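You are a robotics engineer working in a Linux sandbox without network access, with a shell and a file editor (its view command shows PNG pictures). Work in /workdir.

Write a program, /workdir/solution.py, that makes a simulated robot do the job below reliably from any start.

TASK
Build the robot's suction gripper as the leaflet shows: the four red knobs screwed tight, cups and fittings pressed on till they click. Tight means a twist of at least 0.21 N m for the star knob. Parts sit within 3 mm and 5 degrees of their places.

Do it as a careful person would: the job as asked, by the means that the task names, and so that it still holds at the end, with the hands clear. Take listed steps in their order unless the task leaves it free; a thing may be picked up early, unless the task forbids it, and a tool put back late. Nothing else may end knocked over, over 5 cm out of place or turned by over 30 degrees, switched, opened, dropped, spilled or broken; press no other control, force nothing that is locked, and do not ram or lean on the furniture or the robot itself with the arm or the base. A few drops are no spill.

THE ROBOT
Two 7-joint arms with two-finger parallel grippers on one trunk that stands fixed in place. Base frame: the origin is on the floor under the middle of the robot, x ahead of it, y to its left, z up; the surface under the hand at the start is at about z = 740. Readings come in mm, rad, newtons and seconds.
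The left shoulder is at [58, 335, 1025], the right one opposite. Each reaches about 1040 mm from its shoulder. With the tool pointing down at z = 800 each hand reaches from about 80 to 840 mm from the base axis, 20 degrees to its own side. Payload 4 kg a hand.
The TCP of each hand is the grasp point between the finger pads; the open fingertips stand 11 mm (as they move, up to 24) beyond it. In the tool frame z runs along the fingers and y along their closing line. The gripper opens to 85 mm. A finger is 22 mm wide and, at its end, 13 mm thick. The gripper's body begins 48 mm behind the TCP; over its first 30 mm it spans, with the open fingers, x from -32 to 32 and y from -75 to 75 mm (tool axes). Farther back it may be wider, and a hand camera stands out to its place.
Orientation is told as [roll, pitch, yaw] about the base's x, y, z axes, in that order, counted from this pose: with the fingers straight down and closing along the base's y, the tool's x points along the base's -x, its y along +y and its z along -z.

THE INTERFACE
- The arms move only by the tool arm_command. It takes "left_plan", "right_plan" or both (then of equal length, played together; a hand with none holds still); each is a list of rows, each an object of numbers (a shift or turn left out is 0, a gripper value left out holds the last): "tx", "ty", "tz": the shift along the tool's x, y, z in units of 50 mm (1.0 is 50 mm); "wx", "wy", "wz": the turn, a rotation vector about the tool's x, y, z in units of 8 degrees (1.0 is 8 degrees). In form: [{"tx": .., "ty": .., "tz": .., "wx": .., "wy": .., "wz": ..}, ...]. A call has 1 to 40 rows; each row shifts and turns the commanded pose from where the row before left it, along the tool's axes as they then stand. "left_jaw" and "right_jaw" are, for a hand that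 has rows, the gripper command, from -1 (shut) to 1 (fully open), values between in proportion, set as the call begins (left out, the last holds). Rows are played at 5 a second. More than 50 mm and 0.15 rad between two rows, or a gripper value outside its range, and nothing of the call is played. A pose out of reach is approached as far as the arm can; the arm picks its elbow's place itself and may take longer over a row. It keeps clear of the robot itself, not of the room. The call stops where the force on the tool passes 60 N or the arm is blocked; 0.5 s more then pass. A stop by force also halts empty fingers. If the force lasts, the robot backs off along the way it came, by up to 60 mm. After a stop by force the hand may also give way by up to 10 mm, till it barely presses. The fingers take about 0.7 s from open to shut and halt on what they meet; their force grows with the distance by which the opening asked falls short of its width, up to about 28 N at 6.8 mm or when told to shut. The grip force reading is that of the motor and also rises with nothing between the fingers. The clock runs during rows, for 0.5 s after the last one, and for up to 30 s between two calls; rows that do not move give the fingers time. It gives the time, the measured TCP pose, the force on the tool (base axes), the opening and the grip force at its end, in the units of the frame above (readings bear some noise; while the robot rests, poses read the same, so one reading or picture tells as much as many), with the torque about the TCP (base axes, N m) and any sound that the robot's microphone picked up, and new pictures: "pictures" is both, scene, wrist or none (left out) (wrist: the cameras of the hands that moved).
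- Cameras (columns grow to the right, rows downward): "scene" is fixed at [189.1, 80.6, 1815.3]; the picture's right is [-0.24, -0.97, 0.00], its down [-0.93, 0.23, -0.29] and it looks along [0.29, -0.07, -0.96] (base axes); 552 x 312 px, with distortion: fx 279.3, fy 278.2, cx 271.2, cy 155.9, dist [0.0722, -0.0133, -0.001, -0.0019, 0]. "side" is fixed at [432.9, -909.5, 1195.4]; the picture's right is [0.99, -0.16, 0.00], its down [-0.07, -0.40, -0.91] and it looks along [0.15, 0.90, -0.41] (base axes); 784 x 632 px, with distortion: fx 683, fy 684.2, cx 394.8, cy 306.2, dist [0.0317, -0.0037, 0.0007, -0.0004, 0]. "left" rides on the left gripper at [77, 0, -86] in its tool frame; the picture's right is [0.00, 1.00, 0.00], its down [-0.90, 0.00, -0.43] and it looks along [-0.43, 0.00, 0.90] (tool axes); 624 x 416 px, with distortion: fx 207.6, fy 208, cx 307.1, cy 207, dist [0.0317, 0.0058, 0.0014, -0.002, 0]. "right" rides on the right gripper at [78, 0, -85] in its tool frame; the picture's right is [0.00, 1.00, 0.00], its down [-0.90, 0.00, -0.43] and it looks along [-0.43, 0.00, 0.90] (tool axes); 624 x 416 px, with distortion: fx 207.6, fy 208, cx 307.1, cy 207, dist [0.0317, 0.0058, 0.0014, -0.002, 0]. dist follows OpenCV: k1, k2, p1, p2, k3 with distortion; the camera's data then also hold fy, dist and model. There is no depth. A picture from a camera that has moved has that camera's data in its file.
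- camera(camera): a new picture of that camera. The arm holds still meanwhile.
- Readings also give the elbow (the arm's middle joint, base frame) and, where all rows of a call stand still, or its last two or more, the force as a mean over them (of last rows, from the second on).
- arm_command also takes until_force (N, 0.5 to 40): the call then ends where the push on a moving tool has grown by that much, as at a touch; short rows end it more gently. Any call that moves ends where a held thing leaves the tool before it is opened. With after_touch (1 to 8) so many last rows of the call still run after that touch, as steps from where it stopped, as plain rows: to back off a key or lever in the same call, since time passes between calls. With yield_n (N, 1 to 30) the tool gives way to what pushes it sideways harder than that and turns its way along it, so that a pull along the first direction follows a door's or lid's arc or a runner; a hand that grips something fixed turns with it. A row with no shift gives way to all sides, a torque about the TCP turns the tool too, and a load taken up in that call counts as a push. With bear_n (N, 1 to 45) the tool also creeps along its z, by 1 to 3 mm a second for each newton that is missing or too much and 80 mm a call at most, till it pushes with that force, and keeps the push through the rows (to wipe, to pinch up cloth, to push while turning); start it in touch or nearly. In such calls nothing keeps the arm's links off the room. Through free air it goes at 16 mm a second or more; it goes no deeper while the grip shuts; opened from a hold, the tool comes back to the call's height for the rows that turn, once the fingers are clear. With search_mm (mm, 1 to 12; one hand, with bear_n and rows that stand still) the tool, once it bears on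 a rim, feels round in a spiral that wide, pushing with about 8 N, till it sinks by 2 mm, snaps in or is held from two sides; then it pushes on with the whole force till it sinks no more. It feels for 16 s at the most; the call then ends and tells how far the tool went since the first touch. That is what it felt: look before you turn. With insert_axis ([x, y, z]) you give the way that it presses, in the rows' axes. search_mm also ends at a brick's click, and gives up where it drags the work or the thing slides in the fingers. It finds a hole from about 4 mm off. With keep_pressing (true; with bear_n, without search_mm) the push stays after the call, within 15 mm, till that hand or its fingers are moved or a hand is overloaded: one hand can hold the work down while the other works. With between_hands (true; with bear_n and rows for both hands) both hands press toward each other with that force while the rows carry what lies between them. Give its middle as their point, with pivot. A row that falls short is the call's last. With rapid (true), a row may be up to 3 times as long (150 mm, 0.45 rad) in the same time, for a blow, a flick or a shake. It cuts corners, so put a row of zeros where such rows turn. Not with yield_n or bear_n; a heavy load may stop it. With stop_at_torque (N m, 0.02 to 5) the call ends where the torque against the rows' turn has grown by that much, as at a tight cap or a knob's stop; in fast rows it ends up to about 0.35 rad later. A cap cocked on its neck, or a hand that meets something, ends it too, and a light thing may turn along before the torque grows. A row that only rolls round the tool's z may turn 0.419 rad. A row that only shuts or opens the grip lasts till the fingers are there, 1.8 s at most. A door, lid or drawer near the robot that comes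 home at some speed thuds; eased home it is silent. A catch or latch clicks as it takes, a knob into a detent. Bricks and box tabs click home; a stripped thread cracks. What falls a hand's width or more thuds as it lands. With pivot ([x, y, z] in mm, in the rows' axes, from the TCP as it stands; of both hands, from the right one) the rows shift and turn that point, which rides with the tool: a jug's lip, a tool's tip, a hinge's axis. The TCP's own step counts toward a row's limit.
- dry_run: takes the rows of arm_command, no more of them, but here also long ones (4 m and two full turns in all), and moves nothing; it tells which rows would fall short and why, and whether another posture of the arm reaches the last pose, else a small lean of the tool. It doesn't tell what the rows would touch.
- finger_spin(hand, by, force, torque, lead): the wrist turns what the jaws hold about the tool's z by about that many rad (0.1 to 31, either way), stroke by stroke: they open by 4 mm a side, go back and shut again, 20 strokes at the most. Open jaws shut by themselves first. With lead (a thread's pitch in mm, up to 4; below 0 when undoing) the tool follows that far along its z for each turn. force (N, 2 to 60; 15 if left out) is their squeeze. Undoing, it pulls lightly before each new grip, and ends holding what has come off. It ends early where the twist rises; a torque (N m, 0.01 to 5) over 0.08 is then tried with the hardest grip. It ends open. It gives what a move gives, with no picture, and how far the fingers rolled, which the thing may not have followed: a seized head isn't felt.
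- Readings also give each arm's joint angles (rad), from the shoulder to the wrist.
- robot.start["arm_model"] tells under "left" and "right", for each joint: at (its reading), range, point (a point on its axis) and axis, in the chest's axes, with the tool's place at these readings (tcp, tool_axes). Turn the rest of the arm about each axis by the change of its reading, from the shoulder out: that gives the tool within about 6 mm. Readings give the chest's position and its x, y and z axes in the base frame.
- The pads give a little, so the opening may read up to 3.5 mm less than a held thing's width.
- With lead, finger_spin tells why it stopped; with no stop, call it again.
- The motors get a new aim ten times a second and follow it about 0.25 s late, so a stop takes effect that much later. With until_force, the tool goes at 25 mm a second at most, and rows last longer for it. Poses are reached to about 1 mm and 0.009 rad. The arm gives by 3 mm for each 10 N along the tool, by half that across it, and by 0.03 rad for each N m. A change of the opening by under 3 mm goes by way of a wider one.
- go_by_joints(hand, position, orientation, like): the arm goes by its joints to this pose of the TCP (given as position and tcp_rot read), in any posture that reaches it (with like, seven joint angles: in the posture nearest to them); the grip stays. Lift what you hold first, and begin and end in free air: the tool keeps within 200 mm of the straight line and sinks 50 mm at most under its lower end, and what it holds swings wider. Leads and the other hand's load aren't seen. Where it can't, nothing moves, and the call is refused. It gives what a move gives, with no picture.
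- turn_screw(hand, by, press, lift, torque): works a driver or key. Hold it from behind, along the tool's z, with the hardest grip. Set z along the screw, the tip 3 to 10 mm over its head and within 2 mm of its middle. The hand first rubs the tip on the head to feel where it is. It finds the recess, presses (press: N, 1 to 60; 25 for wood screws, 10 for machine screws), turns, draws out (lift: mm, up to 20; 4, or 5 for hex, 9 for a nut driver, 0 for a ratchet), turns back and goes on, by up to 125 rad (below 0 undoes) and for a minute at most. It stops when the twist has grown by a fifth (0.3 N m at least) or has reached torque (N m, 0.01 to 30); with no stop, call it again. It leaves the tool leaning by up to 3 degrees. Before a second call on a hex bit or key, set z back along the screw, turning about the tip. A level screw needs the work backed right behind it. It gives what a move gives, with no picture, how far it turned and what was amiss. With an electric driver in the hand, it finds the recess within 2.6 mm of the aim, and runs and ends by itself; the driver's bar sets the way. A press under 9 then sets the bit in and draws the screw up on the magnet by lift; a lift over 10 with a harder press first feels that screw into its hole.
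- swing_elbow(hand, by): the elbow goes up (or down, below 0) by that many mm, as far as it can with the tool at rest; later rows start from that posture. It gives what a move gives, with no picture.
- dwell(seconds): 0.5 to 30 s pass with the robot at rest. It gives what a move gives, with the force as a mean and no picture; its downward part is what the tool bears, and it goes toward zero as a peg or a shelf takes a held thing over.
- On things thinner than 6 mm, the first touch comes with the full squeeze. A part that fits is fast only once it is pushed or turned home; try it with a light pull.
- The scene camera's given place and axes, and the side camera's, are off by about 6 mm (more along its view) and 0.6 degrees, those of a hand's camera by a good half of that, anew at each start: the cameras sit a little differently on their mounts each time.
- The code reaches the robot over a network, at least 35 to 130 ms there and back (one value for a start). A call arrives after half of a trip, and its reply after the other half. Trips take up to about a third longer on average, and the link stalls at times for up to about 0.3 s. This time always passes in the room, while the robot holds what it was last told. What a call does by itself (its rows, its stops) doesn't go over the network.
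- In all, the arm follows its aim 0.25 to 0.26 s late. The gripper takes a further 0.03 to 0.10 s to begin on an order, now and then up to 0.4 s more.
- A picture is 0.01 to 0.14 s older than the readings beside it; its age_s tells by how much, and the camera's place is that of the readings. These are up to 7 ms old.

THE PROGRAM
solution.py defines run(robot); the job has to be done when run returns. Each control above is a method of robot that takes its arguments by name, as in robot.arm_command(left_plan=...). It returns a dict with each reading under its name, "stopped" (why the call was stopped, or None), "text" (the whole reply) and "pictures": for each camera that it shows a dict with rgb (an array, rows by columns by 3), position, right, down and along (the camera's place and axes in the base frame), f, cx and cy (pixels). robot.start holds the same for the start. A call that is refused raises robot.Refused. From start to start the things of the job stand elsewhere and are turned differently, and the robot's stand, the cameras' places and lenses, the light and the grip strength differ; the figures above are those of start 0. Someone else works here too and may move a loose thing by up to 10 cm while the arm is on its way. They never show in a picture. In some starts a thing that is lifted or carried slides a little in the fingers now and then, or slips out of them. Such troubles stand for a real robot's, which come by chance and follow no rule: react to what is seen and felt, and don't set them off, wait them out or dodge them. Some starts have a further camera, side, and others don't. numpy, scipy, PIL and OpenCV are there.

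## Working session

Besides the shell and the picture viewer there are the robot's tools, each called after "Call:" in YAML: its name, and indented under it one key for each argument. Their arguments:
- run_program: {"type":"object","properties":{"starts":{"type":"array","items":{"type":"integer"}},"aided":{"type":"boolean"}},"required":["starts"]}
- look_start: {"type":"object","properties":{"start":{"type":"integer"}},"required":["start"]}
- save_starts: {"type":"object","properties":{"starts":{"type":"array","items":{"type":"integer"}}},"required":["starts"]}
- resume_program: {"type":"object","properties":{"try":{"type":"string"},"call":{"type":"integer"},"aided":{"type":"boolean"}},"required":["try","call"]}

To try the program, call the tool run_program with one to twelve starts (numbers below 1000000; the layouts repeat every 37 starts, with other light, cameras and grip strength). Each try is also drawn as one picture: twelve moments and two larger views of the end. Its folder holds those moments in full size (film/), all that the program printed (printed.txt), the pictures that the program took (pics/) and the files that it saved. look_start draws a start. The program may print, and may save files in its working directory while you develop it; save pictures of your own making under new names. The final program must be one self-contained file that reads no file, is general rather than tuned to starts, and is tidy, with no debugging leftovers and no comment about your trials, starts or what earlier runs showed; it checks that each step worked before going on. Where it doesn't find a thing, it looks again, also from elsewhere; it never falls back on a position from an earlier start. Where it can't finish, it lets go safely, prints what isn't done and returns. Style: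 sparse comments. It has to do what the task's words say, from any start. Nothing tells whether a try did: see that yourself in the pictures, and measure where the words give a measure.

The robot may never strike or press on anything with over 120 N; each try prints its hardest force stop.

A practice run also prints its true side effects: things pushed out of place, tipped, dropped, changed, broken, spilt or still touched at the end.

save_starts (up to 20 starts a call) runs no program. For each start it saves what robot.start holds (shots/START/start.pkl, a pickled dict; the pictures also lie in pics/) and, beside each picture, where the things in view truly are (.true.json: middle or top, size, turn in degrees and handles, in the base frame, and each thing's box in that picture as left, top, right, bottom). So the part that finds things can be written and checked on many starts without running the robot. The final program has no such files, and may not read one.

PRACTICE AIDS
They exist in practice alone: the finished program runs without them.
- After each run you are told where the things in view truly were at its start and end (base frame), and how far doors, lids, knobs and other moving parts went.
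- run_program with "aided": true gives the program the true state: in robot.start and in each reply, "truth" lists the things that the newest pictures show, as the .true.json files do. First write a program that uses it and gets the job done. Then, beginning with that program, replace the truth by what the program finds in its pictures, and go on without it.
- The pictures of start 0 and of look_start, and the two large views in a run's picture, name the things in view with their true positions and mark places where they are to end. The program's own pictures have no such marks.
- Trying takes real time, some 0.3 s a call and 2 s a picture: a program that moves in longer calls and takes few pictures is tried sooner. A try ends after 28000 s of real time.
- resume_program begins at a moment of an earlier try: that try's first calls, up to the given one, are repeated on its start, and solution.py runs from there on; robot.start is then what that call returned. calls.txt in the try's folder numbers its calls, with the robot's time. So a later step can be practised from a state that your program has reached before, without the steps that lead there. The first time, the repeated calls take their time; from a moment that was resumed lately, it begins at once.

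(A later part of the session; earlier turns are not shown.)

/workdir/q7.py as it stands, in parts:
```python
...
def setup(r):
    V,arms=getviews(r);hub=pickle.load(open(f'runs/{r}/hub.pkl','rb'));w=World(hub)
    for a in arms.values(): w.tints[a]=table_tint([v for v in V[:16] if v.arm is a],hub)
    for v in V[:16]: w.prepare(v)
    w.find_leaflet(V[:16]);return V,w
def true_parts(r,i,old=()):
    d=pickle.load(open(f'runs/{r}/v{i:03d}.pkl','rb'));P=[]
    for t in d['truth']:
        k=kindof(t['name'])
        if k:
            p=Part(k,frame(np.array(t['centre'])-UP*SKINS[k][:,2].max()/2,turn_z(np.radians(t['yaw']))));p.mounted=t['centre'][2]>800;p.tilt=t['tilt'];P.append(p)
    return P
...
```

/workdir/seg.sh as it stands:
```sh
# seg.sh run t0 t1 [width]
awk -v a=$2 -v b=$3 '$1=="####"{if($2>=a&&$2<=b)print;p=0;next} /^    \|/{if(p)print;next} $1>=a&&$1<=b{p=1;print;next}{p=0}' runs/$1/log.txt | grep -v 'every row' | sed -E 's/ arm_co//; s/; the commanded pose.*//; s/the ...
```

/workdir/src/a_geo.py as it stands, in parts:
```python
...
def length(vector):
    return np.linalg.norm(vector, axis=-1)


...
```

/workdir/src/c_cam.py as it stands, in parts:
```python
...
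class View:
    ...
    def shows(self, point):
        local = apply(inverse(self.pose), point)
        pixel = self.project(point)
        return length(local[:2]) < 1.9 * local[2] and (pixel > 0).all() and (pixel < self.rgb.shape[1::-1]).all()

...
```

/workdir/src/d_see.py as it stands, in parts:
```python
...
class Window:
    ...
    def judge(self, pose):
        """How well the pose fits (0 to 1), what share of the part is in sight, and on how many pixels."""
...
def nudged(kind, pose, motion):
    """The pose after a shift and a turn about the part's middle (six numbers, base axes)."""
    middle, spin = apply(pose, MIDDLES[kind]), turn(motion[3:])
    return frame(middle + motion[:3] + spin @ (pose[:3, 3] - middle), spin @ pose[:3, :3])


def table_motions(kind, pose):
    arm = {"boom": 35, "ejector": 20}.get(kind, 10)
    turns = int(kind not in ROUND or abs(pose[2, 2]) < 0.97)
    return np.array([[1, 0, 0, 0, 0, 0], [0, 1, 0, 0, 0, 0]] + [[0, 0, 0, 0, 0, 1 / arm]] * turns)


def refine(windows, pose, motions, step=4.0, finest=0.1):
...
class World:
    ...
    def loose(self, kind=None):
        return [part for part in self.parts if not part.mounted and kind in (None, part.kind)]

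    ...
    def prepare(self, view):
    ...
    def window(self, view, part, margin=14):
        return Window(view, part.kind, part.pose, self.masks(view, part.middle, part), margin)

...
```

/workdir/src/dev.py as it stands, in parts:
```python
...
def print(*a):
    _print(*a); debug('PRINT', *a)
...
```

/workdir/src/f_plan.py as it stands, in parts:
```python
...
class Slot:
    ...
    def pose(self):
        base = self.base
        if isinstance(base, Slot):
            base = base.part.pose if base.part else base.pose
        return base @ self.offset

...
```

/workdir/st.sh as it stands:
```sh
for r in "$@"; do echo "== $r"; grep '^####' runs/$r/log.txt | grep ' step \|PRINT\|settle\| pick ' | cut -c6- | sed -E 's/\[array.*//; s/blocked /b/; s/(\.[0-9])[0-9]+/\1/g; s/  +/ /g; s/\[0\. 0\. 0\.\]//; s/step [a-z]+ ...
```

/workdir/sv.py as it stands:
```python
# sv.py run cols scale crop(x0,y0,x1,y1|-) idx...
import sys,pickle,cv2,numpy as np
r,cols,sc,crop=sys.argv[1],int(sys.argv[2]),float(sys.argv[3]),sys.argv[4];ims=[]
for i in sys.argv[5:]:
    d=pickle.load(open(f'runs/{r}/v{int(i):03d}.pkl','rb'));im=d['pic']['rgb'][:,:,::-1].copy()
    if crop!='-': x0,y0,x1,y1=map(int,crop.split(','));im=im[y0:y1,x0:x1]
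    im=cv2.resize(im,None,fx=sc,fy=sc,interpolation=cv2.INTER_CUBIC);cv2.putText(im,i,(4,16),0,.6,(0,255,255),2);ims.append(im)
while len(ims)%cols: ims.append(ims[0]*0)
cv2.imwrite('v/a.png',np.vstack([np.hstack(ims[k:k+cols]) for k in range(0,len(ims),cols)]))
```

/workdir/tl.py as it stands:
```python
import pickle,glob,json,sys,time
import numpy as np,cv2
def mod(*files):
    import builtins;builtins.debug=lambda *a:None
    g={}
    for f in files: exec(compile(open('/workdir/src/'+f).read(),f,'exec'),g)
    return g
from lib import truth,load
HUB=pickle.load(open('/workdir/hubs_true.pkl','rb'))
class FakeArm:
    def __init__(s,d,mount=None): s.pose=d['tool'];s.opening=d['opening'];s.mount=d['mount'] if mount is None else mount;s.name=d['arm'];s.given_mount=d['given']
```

Call:
run_program:
  starts: [72,38,70,62,64,58,44,49]
  aided: true

```text
start 72: the program ran to its end; ended at 723 s after 361 calls; force stops 0; side effects: none; picture: runs/021_start72/film.png
truly, at the start (base frame, mm): gripper boom middle [477.0, -18.0, 755.0], turned 18.0 degrees; gripper boom middle [663.0, 267.0, 755.0], turned 19.0 degrees; gripper boom middle [478.0, 311.0, 755.0], turned 83.0 degrees; gripper boom middle [528.0, 127.0, 755.0], turned -14.0 degrees; star knob middle [512.0, 207.0, 750.0], turned -45.0 degrees; bellows cup middle [740.0, -376.0, 755.0], turned 151.0 degrees; star knob middle [422.0, -278.0, 750.0], turned 95.0 degrees; bellows cup middle [672.0, -288.0, 755.0], turned -50.0 degrees; star knob middle [605.0, 53.0, 750.0], turned 45.0 degrees; bellows cup middle [539.0, -288.0, 755.0], turned -139.0 degrees; star knob middle [665.0, 176.0, 750.0], turned 123.0 degrees; bellows cup middle [637.0, -426.0, 755.0], turned 42.0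 degrees; vacuum filter middle [655.0, -58.0, 761.0], turned -83.0 degrees; vacuum ejector middle [464.0, -448.0, 760.0], turned -40.0 degrees; exhaust silencer middle [629.0, -189.0, 759.0], turned 13.0 degrees; panel sensor middle [425.0, -341.0, 763.0], turned 6.0 degrees
truly, at the end (base frame, mm): gripper boom middle [450.0, -599.0, 755.0], turned 15.0 degrees; gripper boom middle [663.0, 267.0, 755.0], turned 19.0 degrees; gripper boom middle [478.0, 311.0, 755.0], turned 83.0 degrees; gripper boom middle [528.0, 127.0, 755.0], turned -14.0 degrees; star knob middle [512.0, 207.0, 750.0], turned -45.0 degrees; bellows cup middle [740.0, -376.0, 755.0], turned 151.0 degrees; star knob middle [422.0, -278.0, 750.0], turned 95.0 degrees; bellows cup middle [550.0, -399.0, 755.0], turned -50.0 degrees; star knob middle [605.0, 53.0, 750.0], turned 45.0 degrees; bellows cup middle [539.0, -288.0, 755.0], turned -139.0 degrees; star knob middle [665.0, 176.0, 750.0], turned 123.0 degrees; bellows cup middle [637.0, -426.0, 755.0], turned 42.0 degrees; vacuum filter middle [655.0, -58.0, 761.0], turned -83.0 degrees; vacuum ejector middle [464.0, -448.0, 760.0], turned -40.0 degrees; exhaust silencer middle [629.0, -189.0, 759.0], turned 13.0 degrees; panel sensor middle [425.0, -341.0, 763.0], turned 6.0 degrees
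the filter is not where it was; trying again.
the filter is not where it was; trying again.
the filter is not where it was; trying again.
the filter is not where it was; trying again.
the filter is not where it was; trying again.
the filter is not where it was; trying again.
the filter is not where it was; trying again.
the filter is not where it was; trying again.
the filter is not where it was; trying again.
the filter is not where it was; trying again.
the filter is not where it was; trying again.
the filter is not where it was; trying again.
the filter is not where it was; trying again.
the filter is not where it was; trying again.
Stopping: a boom could not be fitted.
Not fitted: boom, boom, boom, boom, knob, knob, knob, knob, cup, cup, cup, cup, filter, ejector, silencer, sensor.
real 861 sim 723 cpu 116

start 38: the program ran to its end; ended at 2185 s after 1074 calls; force stops 0; side effects: none; picture: runs/021_start38/film.png
truly, at the start (base frame, mm): gripper boom middle [265.0, 697.0, 755.0], turned -101.0 degrees; gripper boom middle [399.0, 555.0, 755.0], turned 48.0 degrees; gripper boom middle [583.0, 592.0, 755.0], turned 169.0 degrees; gripper boom middle [473.0, 879.0, 755.0], turned 16.0 degrees; star knob middle [484.0, 707.0, 750.0], turned 33.0 degrees; bellows cup middle [277.0, 506.0, 755.0], turned -96.0 degrees; star knob middle [227.0, 575.0, 750.0], turned 147.0 degrees; bellows cup middle [428.0, 153.0, 755.0], turned -157.0 degrees; star knob middle [280.0, 422.0, 750.0], turned -50.0 degrees; bellows cup middle [368.0, 74.0, 755.0], turned 97.0 degrees; star knob middle [530.0, 537.0, 750.0], turned 157.0 degrees; bellows cup middle [594.0, 395.0, 755.0], turned 101.0 degrees; vacuum filter middle [314.0, -77.0, 761.0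], turned -4.0 degrees; vacuum ejector middle [689.0, 121.0, 760.0], turned 179.0 degrees; exhaust silencer middle [497.0, 289.0, 759.0], turned -91.0 degrees; panel sensor middle [407.0, 291.0, 763.0], turned -10.0 degrees
truly, at the end (base frame, mm): gripper boom middle [331.0, 479.0, 815.0], turned 134.0 degrees; gripper boom middle [489.0, 479.0, 815.0], turned 46.0 degrees; gripper boom middle [331.0, 322.0, 815.0], turned -136.0 degrees; gripper boom middle [488.0, 321.0, 815.0], turned -46.0 degrees; star knob middle [357.0, 347.0, 826.0], turned 106.0 degrees; bellows cup middle [303.0, 507.0, 836.0], turned -96.0 degrees; star knob middle [357.0, 453.0, 826.0], turned -122.0 degrees; bellows cup middle [516.0, 293.0, 836.0], turned -143.0 degrees; star knob middle [463.0, 347.0, 826.0], turned 98.0 degrees; bellows cup middle [303.0, 294.0, 836.0], turned 128.0 degrees; star knob middle [463.0, 453.0, 826.0], turned -123.0 degrees; bellows cup middle [516.0, 507.0, 836.0], turned 116.0 degrees; vacuum filter middle [470.0, 400.0, 821.0], turned 116.0 degrees; vacuum ejector middle [382.0, 396.0, 812.0], turned 90.0 degrees; exhaust silencer middle [420.0, 405.0, 809.0], turned -36.0 degrees; panel sensor middle [350.0, 400.0, 824.0], turned 109.0 degrees
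the knob was not gripped; trying again.
the ejector did not click; trying again.
the ejector did not click; trying again.
the ejector did not click; trying again.
the ejector did not click; trying again.
the ejector did not click; trying again.
the ejector did not click; trying again.
the ejector did not click; trying again.
the ejector did not click; trying again.
the ejector did not click; trying again.
the ejector did not click; trying again.
the ejector did not click; trying again.
the ejector did not click; trying again.
the silencer did not click; trying again.
the silencer did not click; trying again.
the silencer did not click; trying again.
the silencer did not click; trying again.
the silencer did not click; trying again.
The gripper is built.
real 2865 sim 2185 cpu 85

start 70: the program ran to its end; ended at 1138 s after 513 calls; force stops 0; side effects: none; picture: runs/021_start70/film.png
truly, at the start (base frame, mm): gripper boom middle [669.0, -195.0, 755.0], turned -101.0 degrees; gripper boom middle [823.0, -110.0, 755.0], turned -38.0 degrees; gripper boom middle [803.0, -276.0, 755.0], turned -146.0 degrees; gripper boom middle [998.0, -343.0, 755.0], turned 129.0 degrees; star knob middle [659.0, -374.0, 750.0], turned 107.0 degrees; bellows cup middle [487.0, -680.0, 755.0], turned 23.0 degrees; star knob middle [657.0, -570.0, 750.0], turned 142.0 degrees; bellows cup middle [476.0, -358.0, 755.0], turned 101.0 degrees; star knob middle [423.0, -648.0, 750.0], turned 88.0 degrees; bellows cup middle [541.0, -749.0, 755.0], turned 101.0 degrees; star knob middle [557.0, -338.0, 750.0], turned -63.0 degrees; bellows cup middle [496.0, -803.0, 755.0], turned -137.0 degrees; vacuum filter middle [444.0, -556.0, 761.0], turned -57.0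 degrees; vacuum ejector middle [444.0, -760.0, 760.0], turned 87.0 degrees; exhaust silencer middle [353.0, -409.0, 759.0], turned 19.0 degrees; panel sensor middle [331.0, -571.0, 763.0], turned -99.0 degrees
truly, at the end (base frame, mm): gripper boom middle [650.0, -467.0, 815.0], turned 0.0 degrees; gripper boom middle [425.0, -467.0, 815.0], turned 180.0 degrees; gripper boom middle [538.0, -355.0, 815.0], turned 90.0 degrees; gripper boom middle [538.0, -579.0, 815.0], turned -90.0 degrees; star knob middle [612.0, -467.0, 826.0], turned 88.0 degrees; bellows cup middle [537.0, -618.0, 836.0], turned 7.0 degrees; star knob middle [538.0, -542.0, 826.0], turned -97.0 degrees; bellows cup middle [689.0, -467.0, 836.0], turned 146.0 degrees; star knob middle [462.0, -467.0, 826.0], turned -158.0 degrees; bellows cup middle [538.0, -316.0, 836.0], turned 131.0 degrees; star knob middle [537.0, -392.0, 826.0], turned -16.0 degrees; bellows cup middle [386.0, -467.0, 836.0], turned -107.0 degrees; vacuum filter middle [580.0, -509.0, 821.0], turned -72.0 degrees; vacuum ejector middle [537.0, -467.0, 821.0], turned -135.0 degrees; exhaust silencer middle [525.0, -479.0, 851.0], turned 18.0 degrees; panel sensor middle [495.0, -424.0, 824.0], turned -69.0 degrees
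the boom is not where it was; trying again.
The gripper is built.
real 1466 sim 1138 cpu 75

start 62: the program ran to its end; ended at 1320 s after 607 calls; force stops 0; side effects: none; picture: runs/021_start62/film.png
truly, at the start (base frame, mm): gripper boom middle [435.0, 237.0, 755.0], turned 36.0 degrees; gripper boom middle [617.0, 225.0, 755.0], turned 104.0 degrees; gripper boom middle [734.0, 203.0, 755.0], turned -42.0 degrees; gripper boom middle [543.0, 95.0, 755.0], turned 164.0 degrees; star knob middle [452.0, 36.0, 750.0], turned -131.0 degrees; bellows cup middle [464.0, -343.0, 755.0], turned -69.0 degrees; star knob middle [773.0, -32.0, 750.0], turned 36.0 degrees; bellows cup middle [462.0, -75.0, 755.0], turned -83.0 degrees; star knob middle [657.0, -41.0, 750.0], turned 63.0 degrees; bellows cup middle [556.0, -248.0, 755.0], turned -70.0 degrees; star knob middle [442.0, 155.0, 750.0], turned 74.0 degrees; bellows cup middle [479.0, -230.0, 755.0], turned -131.0 degrees; vacuum filter middle [737.0, -475.0, 761.0], turned -103.0 degrees; vacuum ejector middle [543.0, -479.0, 760.0], turned 50.0 degrees; exhaust silencer middle [461.0, -285.0, 759.0], turned 116.0 degrees; panel sensor middle [719.0, -418.0, 763.0], turned -30.0 degrees
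truly, at the end (base frame, mm): gripper boom middle [481.0, -22.0, 815.0], turned 136.0 degrees; gripper boom middle [640.0, -180.0, 815.0], turned -45.0 degrees; gripper boom middle [639.0, -20.0, 815.0], turned 45.0 degrees; gripper boom middle [481.0, -180.0, 815.0], turned -135.0 degrees; star knob middle [613.0, -153.0, 826.0], turned -57.0 degrees; bellows cup middle [453.0, 5.0, 836.0], turned -54.0 degrees; star knob middle [613.0, -47.0, 826.0], turned 112.0 degrees; bellows cup middle [667.0, 7.0, 836.0], turned -83.0 degrees; star knob middle [507.0, -153.0, 826.0], turned 125.0 degrees; bellows cup middle [667.0, -207.0, 836.0], turned -115.0 degrees; star knob middle [507.0, -47.0, 826.0], turned 146.0 degrees; bellows cup middle [453.0, -207.0, 836.0], turned -131.0 degrees; vacuum filter middle [620.0, -100.0, 821.0], turned -27.0 degrees; vacuum ejector middle [560.0, -101.0, 820.0], turned -90.0 degrees; exhaust silencer middle [560.0, -119.0, 851.0], turned 101.0 degrees; panel sensor middle [500.0, -100.0, 824.0], turned 14.0 degrees
the arm cannot take any of the planned grips; trying again.
the arm was stopped on its way; trying again.
The gripper is built.
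real 1770 sim 1320 cpu 97

start 64: the program ran to its end; ended at 1597 s after 821 calls; force stops 0; side effects: none; picture: runs/021_start64/film.png
truly, at the start (base frame, mm): gripper boom middle [410.0, 302.0, 755.0], turned 16.0 degrees; gripper boom middle [458.0, 511.0, 755.0], turned 48.0 degrees; gripper boom middle [355.0, 538.0, 755.0], turned 94.0 degrees; gripper boom middle [668.0, 389.0, 755.0], turned -76.0 degrees; star knob middle [557.0, 343.0, 750.0], turned -61.0 degrees; bellows cup middle [568.0, 48.0, 755.0], turned -116.0 degrees; star knob middle [388.0, -58.0, 750.0], turned 7.0 degrees; bellows cup middle [550.0, -32.0, 755.0], turned 44.0 degrees; star knob middle [626.0, 232.0, 750.0], turned 136.0 degrees; bellows cup middle [528.0, 173.0, 755.0], turned -11.0 degrees; star knob middle [360.0, 422.0, 750.0], turned 164.0 degrees; bellows cup middle [366.0, 230.0, 755.0], turned -157.0 degrees; vacuum filter middle [292.0, -129.0, 761.0], turned -141.0 degrees; vacuum ejector middle [290.0, 96.0, 760.0], turned 86.0 degrees; exhaust silencer middle [461.0, -65.0, 759.0], turned 45.0 degrees; panel sensor middle [461.0, -355.0, 763.0], turned 129.0 degrees
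truly, at the end (base frame, mm): gripper boom middle [488.0, 179.0, 815.0], turned 45.0 degrees; gripper boom middle [330.0, 20.0, 815.0], turned -135.0 degrees; gripper boom middle [330.0, 179.0, 815.0], turned 135.0 degrees; gripper boom middle [431.0, -196.0, 755.0], turned -15.0 degrees; star knob middle [357.0, 153.0, 826.0], turned 54.0 degrees; bellows cup middle [515.0, -71.0, 755.0], turned 68.0 degrees; star knob middle [463.0, 47.0, 826.0], turned 137.0 degrees; bellows cup middle [303.0, -7.0, 836.0], turned 23.0 degrees; star knob middle [463.0, 153.0, 826.0], turned -113.0 degrees; bellows cup middle [516.0, 207.0, 836.0], turned -25.0 degrees; star knob middle [357.0, 47.0, 826.0], turned -92.0 degrees; bellows cup middle [303.0, 207.0, 836.0], turned -158.0 degrees; vacuum filter middle [470.0, 100.0, 821.0], turned -126.0 degrees; vacuum ejector middle [410.0, 100.0, 821.0], turned -89.0 degrees; exhaust silencer middle [410.0, 82.0, 851.0], turned 27.0 degrees; panel sensor middle [350.0, 100.0, 824.0], turned 174.0 degrees
the cup cannot be got at; trying again.
the cup cannot be got at; trying again.
the cup cannot be got at; trying again.
the cup cannot be got at; trying again.
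the knob did not go onto its stud; trying again.
the cup was not gripped; trying again.
the silencer was not gripped; trying again.
the silencer was not gripped; trying again.
the silencer was not gripped; trying again.
the silencer did not click; trying again.
the silencer was not gripped; trying again.
the silencer was not gripped; trying again.
the silencer was not gripped; trying again.
The gripper is built.
real 2071 sim 1597 cpu 87

start 58: the program ran to its end; ended at 1498 s after 697 calls; force stops 0; side effects: none; picture: runs/021_start58/film.png
truly, at the start (base frame, mm): gripper boom middle [522.0, 350.0, 755.0], turned 131.0 degrees; gripper boom middle [597.0, 474.0, 755.0], turned -155.0 degrees; gripper boom middle [775.0, 77.0, 755.0], turned 79.0 degrees; gripper boom middle [672.0, 234.0, 755.0], turned -78.0 degrees; star knob middle [770.0, 233.0, 750.0], turned -61.0 degrees; bellows cup middle [703.0, 8.0, 755.0], turned 82.0 degrees; star knob middle [547.0, 246.0, 750.0], turned 170.0 degrees; bellows cup middle [669.0, -394.0, 755.0], turned 151.0 degrees; star knob middle [780.0, -67.0, 750.0], turned -66.0 degrees; bellows cup middle [537.0, -56.0, 755.0], turned 162.0 degrees; star knob middle [706.0, 108.0, 750.0], turned 112.0 degrees; bellows cup middle [634.0, -145.0, 755.0], turned -30.0 degrees; vacuum filter middle [518.0, -267.0, 761.0], turned -127.0 degrees; vacuum ejector middle [458.0, -134.0, 760.0], turned 74.0 degrees; exhaust silencer middle [479.0, -22.0, 759.0], turned -108.0 degrees; panel sensor middle [584.0, -243.0, 763.0], turned 61.0 degrees
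truly, at the end (base frame, mm): gripper boom middle [690.0, -79.0, 815.0], turned -45.0 degrees; gripper boom middle [531.0, 79.0, 815.0], turned 134.0 degrees; gripper boom middle [756.0, 110.0, 755.0], turned -128.0 degrees; gripper boom middle [532.0, -79.0, 815.0], turned -134.0 degrees; star knob middle [663.0, 53.0, 826.0], turned 30.0 degrees; bellows cup middle [825.0, 136.0, 755.0], turned 67.0 degrees; star knob middle [557.0, 53.0, 826.0], turned -128.0 degrees; bellows cup middle [504.0, 107.0, 836.0], turned -165.0 degrees; star knob middle [663.0, -53.0, 826.0], turned 67.0 degrees; bellows cup middle [718.0, -107.0, 836.0], turned -111.0 degrees; star knob middle [557.0, -53.0, 826.0], turned -125.0 degrees; bellows cup middle [739.0, 102.0, 771.0], turned 29.0 degrees; vacuum filter middle [518.0, -267.0, 761.0], turned -127.0 degrees; vacuum ejector middle [458.0, -134.0, 760.0], turned 74.0 degrees; exhaust silencer middle [650.0, 227.0, 759.0], turned -93.0 degrees; panel sensor middle [584.0, -243.0, 763.0], turned 61.0 degrees
the boom did not go onto its stud; trying again.
the cup cannot be got at; trying again.
the cup cannot be got at; trying again.
the cup cannot be got at; trying again.
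the cup cannot be got at; trying again.
the knob did not go onto its stud; trying again.
the cup cannot be got at; trying again.
the cup cannot be got at; trying again.
the cup cannot be got at; trying again.
the cup cannot be got at; trying again.
the cup cannot be got at; trying again.
the cup cannot be got at; trying again.
the cup cannot be got at; trying again.
the cup cannot be got at; trying again.
the cup cannot be got at; trying again.
the cup cannot be got at; trying again.
the cup cannot be got at; trying again.
the cup cannot be got at; trying again.
the cup cannot be got at; trying again.
the cup cannot be got at; trying again.
Stopping: a cup could not be fitted.
Not fitted: cup, filter, ejector, silencer, sensor.
real 1977 sim 1498 cpu 104

start 44: the program ran to its end; ended at 1239 s after 535 calls; force stops 0; side effects: none; picture: runs/021_start44/film.png
truly, at the start (base frame, mm): gripper boom middle [808.0, 334.0, 755.0], turned 49.0 degrees; gripper boom middle [717.0, 311.0, 755.0], turned 106.0 degrees; gripper boom middle [485.0, 267.0, 755.0], turned 176.0 degrees; gripper boom middle [743.0, 169.0, 755.0], turned -133.0 degrees; star knob middle [461.0, 199.0, 750.0], turned 173.0 degrees; bellows cup middle [747.0, -60.0, 755.0], turned 171.0 degrees; star knob middle [484.0, -25.0, 750.0], turned 136.0 degrees; bellows cup middle [584.0, -327.0, 755.0], turned -159.0 degrees; star knob middle [598.0, -128.0, 750.0], turned 96.0 degrees; bellows cup middle [703.0, -397.0, 755.0], turned -126.0 degrees; star knob middle [731.0, 25.0, 750.0], turned 86.0 degrees; bellows cup middle [462.0, -339.0, 755.0], turned 89.0 degrees; vacuum filter middle [679.0, -195.0, 761.0], turned 69.0 degrees; vacuum ejector middle [497.0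, -204.0, 760.0], turned -151.0 degrees; exhaust silencer middle [613.0, -212.0, 759.0], turned 96.0 degrees; panel sensor middle [608.0, -268.0, 763.0], turned -152.0 degrees
truly, at the end (base frame, mm): gripper boom middle [531.0, -80.0, 815.0], turned -135.0 degrees; gripper boom middle [688.0, -79.0, 815.0], turned -45.0 degrees; gripper boom middle [531.0, 78.0, 815.0], turned 135.0 degrees; gripper boom middle [689.0, 79.0, 815.0], turned 45.0 degrees; star knob middle [557.0, 53.0, 826.0], turned -118.0 degrees; bellows cup middle [725.0, -275.0, 755.0], turned 171.0 degrees; star knob middle [663.0, -53.0, 826.0], turned -98.0 degrees; bellows cup middle [584.0, -327.0, 755.0], turned -159.0 degrees; star knob middle [663.0, 53.0, 826.0], turned -124.0 degrees; bellows cup middle [703.0, -397.0, 755.0], turned -126.0 degrees; star knob middle [787.0, 148.0, 754.0], turned -4.0 degrees; bellows cup middle [462.0, -339.0, 755.0], turned 89.0 degrees; vacuum filter middle [679.0, -195.0, 761.0], turned 69.0 degrees; vacuum ejector middle [497.0, -204.0, 760.0], turned -151.0 degrees; exhaust silencer middle [613.0, -212.0, 759.0], turned 96.0 degrees; panel sensor middle [608.0, -268.0, 763.0], turned -152.0 degrees
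the knob slipped out of the fingers; trying again.
the knob was not gripped; trying again.
the knob was not gripped; trying again.
the knob was not gripped; trying again.
the knob was not gripped; trying again.
the knob was not gripped; trying again.
the knob was not gripped; trying again.
the knob was not gripped; trying again.
the knob was not gripped; trying again.
the knob was not gripped; trying again.
the knob was not gripped; trying again.
the knob was not gripped; trying again.
the knob was not gripped; trying again.
the knob was not gripped; trying again.
Stopping: a knob could not be fitted.
Not fitted: knob, cup, cup, cup, cup, filter, ejector, silencer, sensor.
real 1545 sim 1238 cpu 80

start 49: the program ran to its end; ended at 1419 s after 647 calls; force stops 0; side effects: none; picture: runs/021_start49/film.png
truly, at the start (base frame, mm): gripper boom middle [630.0, 108.0, 755.0], turned -51.0 degrees; gripper boom middle [515.0, 68.0, 755.0], turned -36.0 degrees; gripper boom middle [512.0, 294.0, 755.0], turned -132.0 degrees; gripper boom middle [676.0, 242.0, 755.0], turned -53.0 degrees; star knob middle [424.0, 286.0, 750.0], turned -155.0 degrees; bellows cup middle [637.0, -253.0, 755.0], turned -24.0 degrees; star knob middle [534.0, 181.0, 750.0], turned 78.0 degrees; bellows cup middle [747.0, -135.0, 755.0], turned -37.0 degrees; star knob middle [761.0, 230.0, 750.0], turned 68.0 degrees; bellows cup middle [435.0, -52.0, 755.0], turned 130.0 degrees; star knob middle [399.0, 131.0, 750.0], turned -13.0 degrees; bellows cup middle [751.0, 28.0, 755.0], turned 46.0 degrees; vacuum filter middle [620.0, -194.0, 761.0], turned -99.0 degrees; vacuum ejector middle [465.0, -265.0, 760.0], turned -163.0 degrees; exhaust silencer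 middle [747.0, -312.0, 759.0], turned -48.0 degrees; panel sensor middle [419.0, -423.0, 763.0], turned 79.0 degrees
truly, at the end (base frame, mm): gripper boom middle [639.0, 29.0, 815.0], turned 45.0 degrees; gripper boom middle [481.0, -129.0, 815.0], turned -135.0 degrees; gripper boom middle [480.0, 29.0, 815.0], turned 135.0 degrees; gripper boom middle [640.0, -130.0, 815.0], turned -45.0 degrees; star knob middle [507.0, 3.0, 826.0], turned -92.0 degrees; bellows cup middle [454.0, -156.0, 836.0], turned 51.0 degrees; star knob middle [613.0, 3.0, 826.0], turned 167.0 degrees; bellows cup middle [667.0, -157.0, 836.0], turned -37.0 degrees; star knob middle [507.0, -103.0, 826.0], turned 88.0 degrees; bellows cup middle [453.0, 57.0, 836.0], turned -169.0 degrees; star knob middle [613.0, -103.0, 826.0], turned 12.0 degrees; bellows cup middle [666.0, 57.0, 836.0], turned 47.0 degrees; vacuum filter middle [620.0, -50.0, 821.0], turned -80.0 degrees; vacuum ejector middle [560.0, -50.0, 821.0], turned -90.0 degrees; exhaust silencer middle [560.0, -68.0, 851.0], turned -32.0 degrees; panel sensor middle [500.0, -50.0, 824.0], turned 124.0 degrees
the filter slipped out of the fingers; trying again.
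the filter slipped out of the fingers; trying again.
there is no clear way for the arm; trying again.
there is no clear way for the arm; trying again.
The gripper is built.
real 1822 sim 1419 cpu 82
```

```bash
cd /workdir; N=14 sh st.sh 021_start72; grep -h '#### .* mounted' runs/021_*/log.txt | awk '{print $4,$5,$6,$7,$8}' | sort | awk '{printf "%s; ", $0} END{print ""}' | sed 's/  */ /g' | cut -c1-3000
```

```text
== 021_start72
147 PRINT forget silencer [98.2 95.2 19. ]
147 PRINT found silencer [ 69.1 -37.7 19. ] 0.0
163 PRINT found filter [96.0 90.2 21. ] 0.2
163 > cup [ 111.8 -138.1 15. ] b4 | cup right 0.3/0
193 > boom [-80.0 131.7 9.4 ] b3 | boom right 1.6/0
227 > filter [96.0 90.2 21. ] b2 | filter left 2.3/30
238 PRINT forget filter [96.0 90.2 21. ]
238 PRINT the filter is not where it was.
246 PRINT found filter [94.1 90.8 21. ] 0.1
255 PRINT forget filter [94.7 90.7 21. ]
266 PRINT found filter [95.3 90.1 21. ] 0.2
279 settle filter 586.8 -331.2 664.7 [0. 0. 1.] [ 0.0 -0.0 1. ] 
279 > filter [95.0 90.9 21. ] b2 | filter left 2.3/40
287 PRINT forget filter [95.0 90.9 21. ]
boom [ 0.04 0.36 1164.15]; boom [ 0.19 0.34 1215.87]; boom [ 0.65 0.36 1209.17]; boom [ 0.68 0.31 1135.52]; boom [ 0.68 0.35 1099.03]; boom [ 0.7 0.36 1100.98]; boom [ 0.71 0.35 1110.13]; boom [ 0.73 0.36 1127.21]; boom [ 0.74 0.36 1113.2; boom [ 0.75 0.36 1131.56]; boom [ 0.76 0.34 1129.32]; boom [ 0.76 0.35 1048.16]; boom [ 0.77 0.34 1124.19]; boom [ 0.77 0.34 1203.67]; boom [ 0.78 0.34 1213.06]; boom [ 0.78 0.36 1165.53]; boom [ 0.79 0.34 1264.89]; boom [ 0.8 0.31 1122.03]; boom [ 0.8 0.34 1195.86]; boom [ 0.8 0.34 1259.48]; boom [ 0.81 0.3 1070.45]; boom [ 0.81 0.31 1123.58]; boom [ 0.83 0.3 1148.88]; boom [ 0.83 0.31 1136.06]; boom [ 0.83 0.31 1184.89]; boom [ 0.84 0.3 1178.58]; boom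 [ 0.84 0.31 1195.92]; boom [ 0.9 0.23 750.14]; cup [ 0. 0.91 3750.32]; cup [ 0. 1. 3247.38]; cup [ 0.89 1. 1773.69]; cup [ 0.91 1. 1733.38]; cup [ 0.91 1. 1877.25]; cup [ 0.92 1. 1701.89]; cup [ 0.92 1. 1796.33]; cup [ 0.92 1. 1803.42]; cup [ 0.92 1. 1862.39]; cup [ 0.93 1. 1814.21]; cup [ 0.93 1. 1951.91]; cup [ 0.95 1. 1850.4; cup [ 0.95 1. 1898.93]; cup [ 0.96 1. 1744.17]; cup [ 0.96 1. 1771.; cup [ 0.96 1. 1816.71]; cup [ 0.96 1. 1826.68]; cup [ 0.96 1. 1861.68]; cup [ 0.97 1. 1747.82]; cup [ 0.97 1. 1877.1; cup [ 0.97 1. 2085.7; cup [ 0.98 1. 1872.03]; cup [ 0.98 1. 1935.38]; ejector [ 0.69 0.93 1987.73]; ejector [ 0.92 0.95 2252.13]; ejector [ 0.93 0.95 2110.2; ejector [ 0.93 0.95 2152.51]; ejector [ 0.95 0.91 2037.85]; filter [ 0.69 0.04 56.12]; filter [ 0.74 0.03 53.23]; filter [ 0.75 0.04 58.77]; filter [ 0.77 0.04 53.23]; filter [ 0.81 0.04 60.11]; knob [ 0.81 1. 810.88]; knob [ 0.82 1. 820.09]; knob [ 0.82 1. 858.58]; knob [ 0.83 1. 831.73]; knob [ 0.83 1. 832.49]; knob [ 0.83 1. 850.03]; knob [ 0.84 1. 768.42]; knob [ 0.84 1. 806.86]; knob [ 0.86 1. 850.14]; knob [ 0.87 1. 796.57]; knob [ 0.87 1. 859.02]; knob [ 0.89 1. 837.69]; knob [ 0.9 1. 797.89]; knob [ 0.9 1. 815.47]; knob [ 0.91 1. 838.05]; knob [ 0.92 1. 784.9; knob [ 0.92 1. 794.8; knob [ 0.92 1. 820.94]; knob [ 0.92 1. 852.66]; knob [ 0.92 1. 864.02]; knob [ 0.93 1. 830.11]; knob [ 0.94 1. 781.06]; knob [ 0.94 1. 820.82]; knob [ 0.94 1. 827.01]; knob [ 0.94 1. 841.91]; knob [ 0.94 1. 843.63]; knob [ 0.94 1. 861.49]; sensor [ 0.91 1. 598.89]; sensor [ 0.93 1. 575.8; sensor [ 0.95 1. 554.72]; sensor [ 0.95 1. 571.14]; sensor [ 0.96 1. 571.93]; silencer [0. 0. 0.] ; silencer [0. 0. 0.] ; silencer [0. 0. 0.] ; silencer [0. 0. 0.] ; silencer [0. 0. 0.] ; 
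```

```bash
cd /workdir; N=45 sh st.sh 021_start64; N=32 sh st.sh 021_start58
```

```text
== 021_start64
99 > ejector [-119.9 -3.6 20.5 ] b2 | ejector left 0.4/10
144 > cup [118.4 72.3 15. ] b1 | cup left 0.4/10
170 > boom [ 0.8 203.8 9.4 ] b0 | boom left 1.1/0
198 > boom [259.5 287.8 9.4 ] b0 | boom left 1.0/0
229 PRINT forget cup [ 140.2 -133.5 15. ]
234 PRINT found cup [ 115.0 -113.1 14.2] 0.4
246 settle cup 2152.1 2152.1 2264.4 [0. 0.9 0.4] [-0.1 0.8 0.5] 
246 > cup [ 113.8 -112.3 14.2] b1
246 PRINT the cup cannot be got at.
246 > cup [ 113.8 -112.3 14.2] b1
246 PRINT the cup cannot be got at.
253 > cup [ 113.8 -112.3 14.2] b1
253 PRINT the cup cannot be got at.
253 > cup [ 113.8 -112.3 14.2] b1
253 PRINT the cup cannot be got at.
253 > boom [-53.9 437.4 9.4 ] b0 | boom left 1.6/0
284 > boom [ 51.3 412.4 9.4 ] b0 | boom left 1.1/0
326 > knob [218.0 131.3 10. ] b0 | knob left 0.1/0
459 > knob [ -21.7 -158.1 10. ] b0 | knob left 0.0/0
592 > knob [-48.5 321.9 10. ] b0 | knob left 0.0/0
657 PRINT the knob did not go onto its stud.
679 settle knob 1816.8 1688.2 1820.7 [0. 0. 1.] [-0.0 0. 1. ] 
679 > knob [148.8 242.4 10. ] b0 | knob left 0.2/0
810 > knob [-64.3 230.9 10. ] b0 | knob left 0.3/0
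946 > cup [165.2 176.1 15. ] b0 | cup left 0.0/0
976 > cup [158.8 -52.7 15. ] b0 | cup left 0.1/0
1026 PRINT forget cup [ 115.1 -110.6 14.2]
1031 PRINT found cup [ 123.9 -138.1 15. ] 0.3
1039 settle cup 3177.7 3177.7 3387.8 [0. 0.9 0.4] [-0.0 0.8 0.5] 
1039 > cup [ 133.4 -135.6 14.2] b1 | cup right 1.8/26
1060 PRINT the cup was not gripped.
1076 settle cup 3498.6 3498.6 3703.9 [0. 0.9 0.4] [-0.1 0.8 0.5] 
1076 > cup [ 131.2 -133.3 14.2] b1 | cup right 1.8/26
1108 > cup [-42.5 130.0 15. ] b0 | cup right 0.3/0
1140 > cup [ 190.9 -174.5 15. ] b0 | cup right 0.0/0
1175 > filter [-119.6 -228.2 21. ] b0 | filter right 0.0/0
1203 > ejector [ -10.8 -276.3 20.5 ] b0 | ejector left 4.1/0
1242 > silencer [ 80.0 -203.8 19. ] b0 | silencer left 0.0/0
1254 PRINT the silencer was not gripped.
1263 settle silencer 1815.7 1111.1 1919.7 [0. 0. 1.] [0.1 0.0 0.9] 
1263 > silencer [ 98.6 -225.2 19. ] b0 | silencer left 0.0/0
1276 PRINT the silencer was not gripped.
1295 settle silencer 1149.1 1149.1 1674.3 [ 0. 1. -0.0] [0.0 0.9 0.1] 
1295 > silencer [ 72.3 -188.6 19.9] b1 | silencer left 3.2/11
1316 PRINT the silencer was not gripped.
== 021_start58
130 PRINT found cup [-70.3 -57.5 15. ] 0.0
130 > knob [169.8 -66.9 10. ] b5 | knob right 1.1/20
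163 > boom [165.9 77.7 9.4 ] b4 | boom left 6.0/20
206 > knob [ 96.0 106.2 10. ] b3 | knob left 1.3/0
236 > cup [93.2 7.0 15. ] b2 | boom left 4.7/14
306 settle cup 2706.6 2057.7 2712.8 [0. 0. 1.] [-0.0 -0.0 1. ] 
306 > cup [119.9 0.1 15. ] b2 | cup left 1.5/10
336 > cup [-70.3 -57.5 15. ] b1 | boom left 3.1/14
416 settle cup 2942.8 2942.8 3245.7 [0. 0.9 0.4] [-0.0 0.8 0.5] 
416 > cup [-113.1 -58.2 14.2] b1 | silencer left 1.3/20
444 > cup [-114.3 -60.0 14.2] b1 | cup right 4.2/16
480 > boom [216.4 346.5 9.4 ] b0 | boom left 6.4/23
516 > boom [-85.8 350.1 9.4 ] b0 | boom left 4.4/11
550 > boom [ 40.4 400.3 9.4 ] b0 | boom left 0.9/0
583 > boom [139.3 499.6 9.4 ] b0 | boom left 2.3/0
614 PRINT the boom did not go onto its stud.
633 PRINT forget knob [-135.9 201.4 10. ]
638 settle boom 6419.0 4325.3 6452.8 [0. 0. 1.] [-0. -0.0 1. ] 
645 PRINT found knob [-136.3 201.5 10. ] 0.5
654 settle knob 1685.3 1525.2 1689.9 [0. 0. 1.] [-0.0 -0. 1. ] 
654 > boom [ 15.4 351.6 9.4 ] b0 | boom left 1.5/0
688 > knob [160.6 232.6 10. ] b0 | knob left 1.0/0
695 PRINT forget cup [190.4 149.7 15. ]
840 PRINT found cup [217.1 133.9 14.2] 0.5
854 settle cup 2571.9 2571.9 2817.2 [0. 0.9 0.4] [0.1 0.8 0.5] 
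854 > cup [216.0 135.5 14.2] b1
854 PRINT the cup cannot be got at.
854 > cup [216.0 135.5 14.2] b1
854 PRINT the cup cannot be got at.
861 > cup [216.0 135.5 14.2] b1
861 PRINT the cup cannot be got at.
861 > cup [216.0 135.5 14.2] b1
```

```bash
cd /workdir; sh seg.sh 021_start64 206 230 200; sh seg.sh 021_start58 494 517 200
```

```text
206.4 l n1 {} p[670.9,377.2,821.9] r[0.0,0.0,1.808] F[-0.1,0.6,0.1] Tz0.0 w36.5 v29
208.9 l n5 {'until_force': 6} p[670.7,377.4,770.4] r[0.0,0.0,1.808] F[-0.8,0.1,-0.4] Tz0.0 w36.5 v29
210.1 l n1 {'left_jaw': -1.0} p[671.1,377.3,771.9] r[-0.002,0.0,1.808] F[-0.3,0.4,2.0] Tz-0.01 w22.0 v29
211.1 l n2 {'pictures': 'wrist'} p[671.1,377.3,771.9] r[-0.002,0.0,1.808] F[-0.5,-0.4,1.7] Tz-0.03 w22.0 v29
#### 211 in-hand boom match 0.52 [ 7.78  0.   -0.  ] miss [-0.24  0.3  -0.36]
212.7 l n2 {'until_force': 8} p[671.1,377.1,791.9] r[0.0,0.003,1.809] F[-0.4,0.2,-1.3] Tz-0.01 w22.0 v30
217.0 l n17 {} p[499.8,12.0,873.4] r[0.007,0.005,2.362] F[0.4,0.2,-1.3] Tz0.01 w22.0 v30
218.0 l n2 {'pictures': 'wrist'} p[499.8,12.1,872.9] r[0.007,0.005,2.362] F[-0.5,-0.6,-0.8] Tz0.01 w22.0 v30
#### 218 slid boom 4957 -0.5 [ 9.7  9.6 10.3 11.  12.5 12.8]
#### 218 truth-in-hand (tool axes) [60.45  0.1  -0.16]
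219.4 l n2 {'until_force': 5} p[498.0,12.0,864.8] r[-0.005,0.0,2.362] F[-0.3,-0.8,-1.6] Tz0.01 w22.0 v31
220.2 l n1 {'until_force': 5} p[498.2,12.3,862.6] r[-0.005,0.0,2.362] F[-0.3,-0.9,-1.1] Tz0.0 w22.0 v31
220.9 l n1 {'until_force': 5} p[498.2,12.3,859.6] r[-0.005,0.0,2.362] F[0.0,0.5,-1.4] Tz0.03 w22.0 v31
221.7 l n1 {} p[499.2,13.7,859.7] r[-0.005,0.0,2.363] F[0.2,0.6,-1.1] Tz0.01 w22.0 v31
224.5 l n11 {'until_force': 5} p[498.1,13.1,832.0] r[-0.005,0.0,2.362] F[-0.2,-0.4,2.2] Tz-0.01 w22.0 v31
#### 224 touch [-0.14  0.58  0.2 ] [-0.2 -0.4  2.2]
225.5 l n1 {'left_jaw': -0.15} p[498.1,12.8,830.0] r[-0.005,0.0,2.362] F[0.1,-0.3,0.1] Tz-0.03 w36.3 v31
227.3 l n3 {'until_force': 8} p[499.0,12.6,860.7] r[-0.005,0.002,2.362] F[0.1,-0.6,-0.4] Tz0.03 w36.3 v31
228.0 l n1 {} p[498.5,11.5,885.2] r[-0.005,0.002,2.362] F[0.3,-0.3,-0.7] Tz0.0 w36.3 v31
229.0 l n2 {'pictures': 'wrist'} p[498.6,11.7,884.4] r[-0.005,0.0,2.362] F[0.3,0.6,0.4] Tz0.03 w36.3 v31
#### 229 PRINT forget cup [ 140.27 -133.5    15.  ]
#### 229 mounted boom [   0.04    0.36 1164.15]
494.6 l n5 {'until_force': 6} p[828.9,344.3,771.5] r[-0.003,0.396,2.361] F[-1.0,-0.2,-0.2] Tz0.01 w35.6 v58
495.7 l n1 {'left_jaw': -1.0} p[828.6,344.2,771.0] r[-0.002,0.396,2.361] F[0.0,-0.7,-0.1] Tz-0.02 w22.0 v58
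496.7 l n2 {'pictures': 'wrist'} p[828.6,344.2,771.0] r[-0.002,0.396,2.361] F[-0.3,0.5,0.2] Tz0.02 w22.0 v58
#### 497 in-hand boom match 0.73 [0.22 0.   0.09] miss [-1.25  0.35 -0.23]
498.3 l n2 {'until_force': 8} p[827.5,344.0,790.7] r[-0.003,0.396,2.361] F[-0.4,0.6,-0.7] Tz-0.01 w22.0 v59
503.6 l n23 {} p[692.5,83.3,872.8] r[-0.003,0.401,-2.356] F[0.0,0.3,-1.0] Tz-0.02 w22.0 v59
504.5 l n2 {'pictures': 'wrist'} p[692.6,83.5,872.9] r[-0.003,0.401,-2.356] F[-0.2,-1.1,-0.3] Tz-0.01 w22.0 v59
#### 504 slid boom 5529 0.5 [24.1 24.1 26.4 25.4 30.6 28.8]
#### 504 truth-in-hand (tool axes) [ 0.89 -0.04 -0.19]
506.0 l n2 {'until_force': 5} p[692.5,84.6,863.6] r[0.005,0.398,-2.344] F[-0.3,-0.6,-0.8] Tz0.0 w22.0 v60
506.7 l n1 {'until_force': 5} p[692.6,84.8,860.6] r[0.005,0.398,-2.344] F[-1.0,0.3,-2.1] Tz-0.02 w22.0 v60
507.5 l n1 {'until_force': 5} p[691.4,84.4,858.2] r[0.007,0.398,-2.344] F[-0.3,0.5,-1.4] Tz-0.03 w22.0 v60
508.4 l n1 {} p[692.3,84.1,858.1] r[0.005,0.398,-2.344] F[-0.1,-0.7,-0.6] Tz-0.01 w22.0 v60
511.0 l n10 {'until_force': 5} p[694.8,84.0,831.9] r[0.011,0.396,-2.342] F[1.3,-0.4,2.5] Tz0.04 w22.0 v60
#### 511 touch [1.94 0.04 0.98] [ 1.3 -0.4  2.5]
512.8 l n1 {'left_jaw': -0.15} p[694.8,84.0,831.8] r[0.011,0.394,-2.344] F[-0.5,-0.3,0.0] Tz0.05 w36.3 v60
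514.5 l n3 {'until_force': 8} p[685.9,75.3,856.4] r[0.002,0.396,-2.346] F[-0.4,0.2,-0.1] Tz0.01 w36.3 v60
515.3 l n1 {} p[679.7,69.1,878.1] r[0.002,0.396,-2.346] F[-0.4,0.3,-0.3] Tz-0.02 w36.3 v60
516.3 l n2 {'pictures': 'wrist'} p[679.5,69.3,878.8] r[0.002,0.396,-2.346] F[-1.1,0.2,-0.3] Tz-0.01 w36.3 v60
#### 516 mounted boom [   0.19    0.34 1215.87]
#### 516 step boom boom [-85.88 350.11   9.4 ] blocked 0
```

```bash
cd /workdir; python sv.py 021_start64 2 1 - 28 29 30 31; cp v/a.png v/b.png; python sv.py 021_start58 2 1 - 59 60; python -c "
import cv2,numpy as np
cv2.imwrite('v/a.png',np.vstack([cv2.imread('v/b.png'),cv2.imread('v/a.png')]))"
```

```text
(no output)
```

View /workdir/v/a.png

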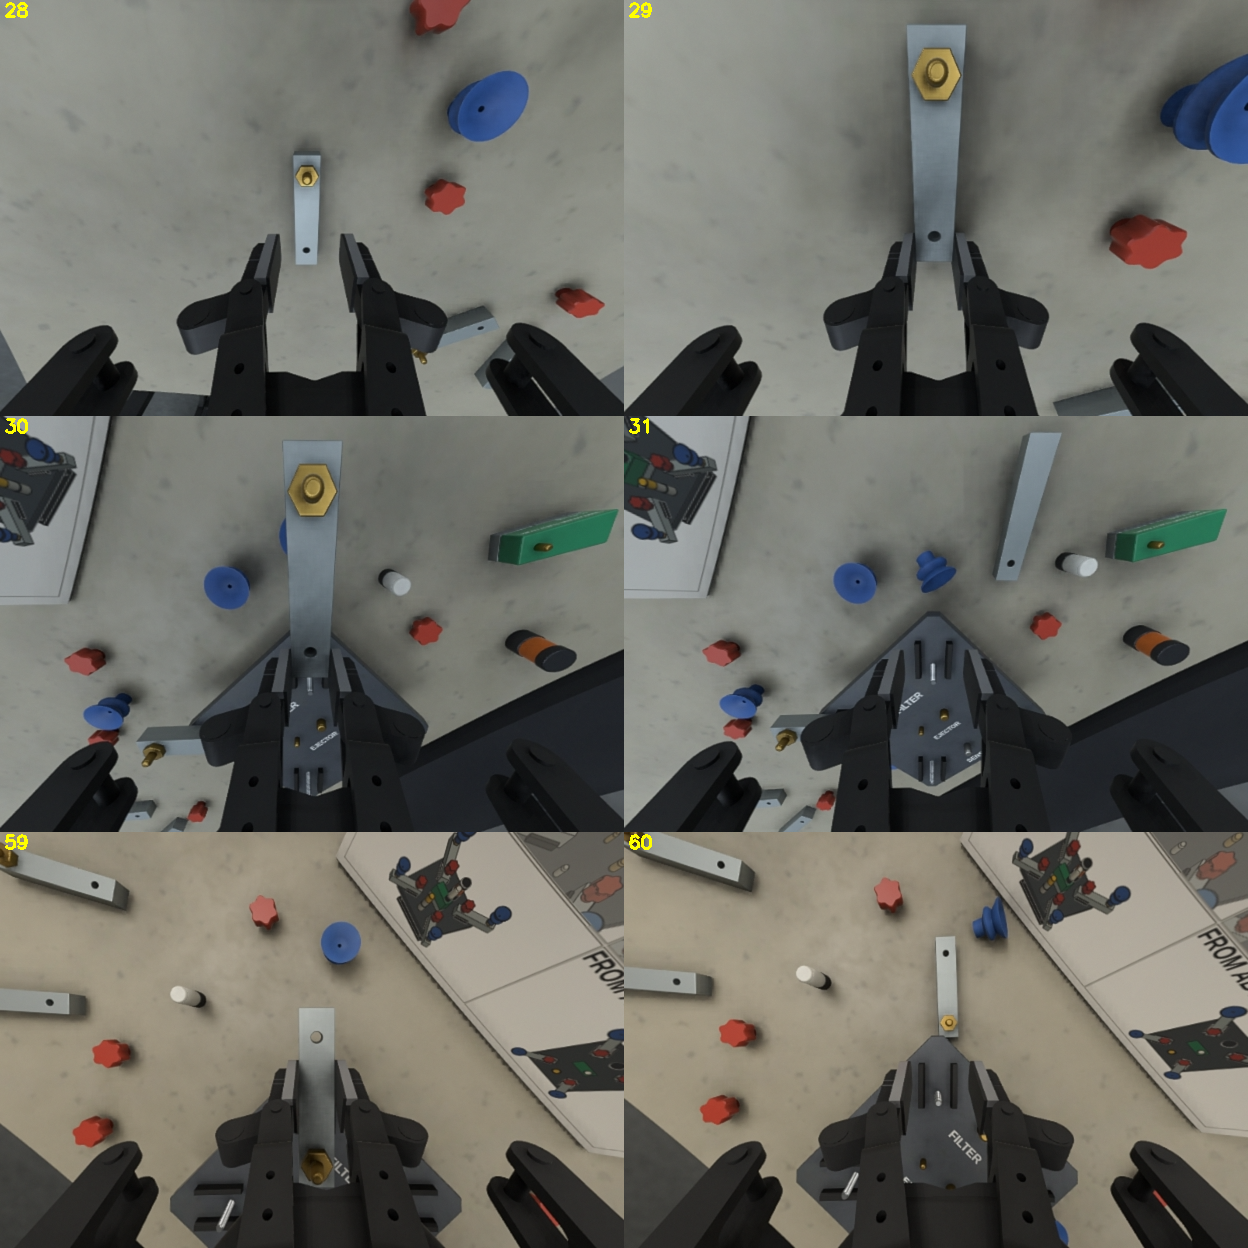

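```bash
cd /workdir; sed -i "s#v0\*.pkl#v[0-9]*.pkl#" p1.py; cat > q14.py <<'E'
from q7 import *
# flip margins for booms / ejectors
for r in sys.argv[1:]:
    V,w=setup(r);out={'boom':[],'ejector':[]}
    for i,v in enumerate(V[:70]):
        w.prepare(v);w.parts=true_parts(r,i)
        if 15<v.opening<30: continue
        for p in w.loose():
            if p.kind in out and p.tilt<3 and v.shows(p.middle) and length(p.middle-v.pose[:3,3])<400:
                W=w.window(v,p);m,sh,px=W.judge(p.pose)
                if sh<.6: continue
                a,pa=refine([W],p.pose,table_motions(p.kind,p.pose),2.5,.3)
                b,pb=refine([W],nudged(p.kind,p.pose,np.array([0,0,0,0,0,np.pi])),table_motions(p.kind,p.pose),2.5,.3)
                out[p.kind].append((round((a-b)*W.grain**2),i,round(W.grain,1),round(W.judge(pa)[0],2),round(W.judge(pb)[0],2)))
    for k,o in out.items():
        o.sort();print(r[4:],k,len(o),'median',o[len(o)//2][0],'match',np.percentile([x[3] for x in o],[0,10,50]).tolist(),[tuple(map(float,x)) for x in o[:4]])
E
(python q14.py 021_start58 021_start38 > o1.txt &) ; python q14.py 021_start64 021_start44 >o2.txt; sleep 15; cat o1.txt o2.txt; grep -h in-hand runs/021_*/log.txt | grep match | awk '{print $4,$6}' | sort | awk '{if($1!=k){printf "\n%s:",$1;k=$1} printf " %s",$2}END{print ""}'
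```

```text
Still running in the background as job /tmp/bash_jobs.1000/f19ac1f40177 (pid 5560).bash:  5566 Killed                     python q14.py 021_start64 021_start44 > o2.txt
```

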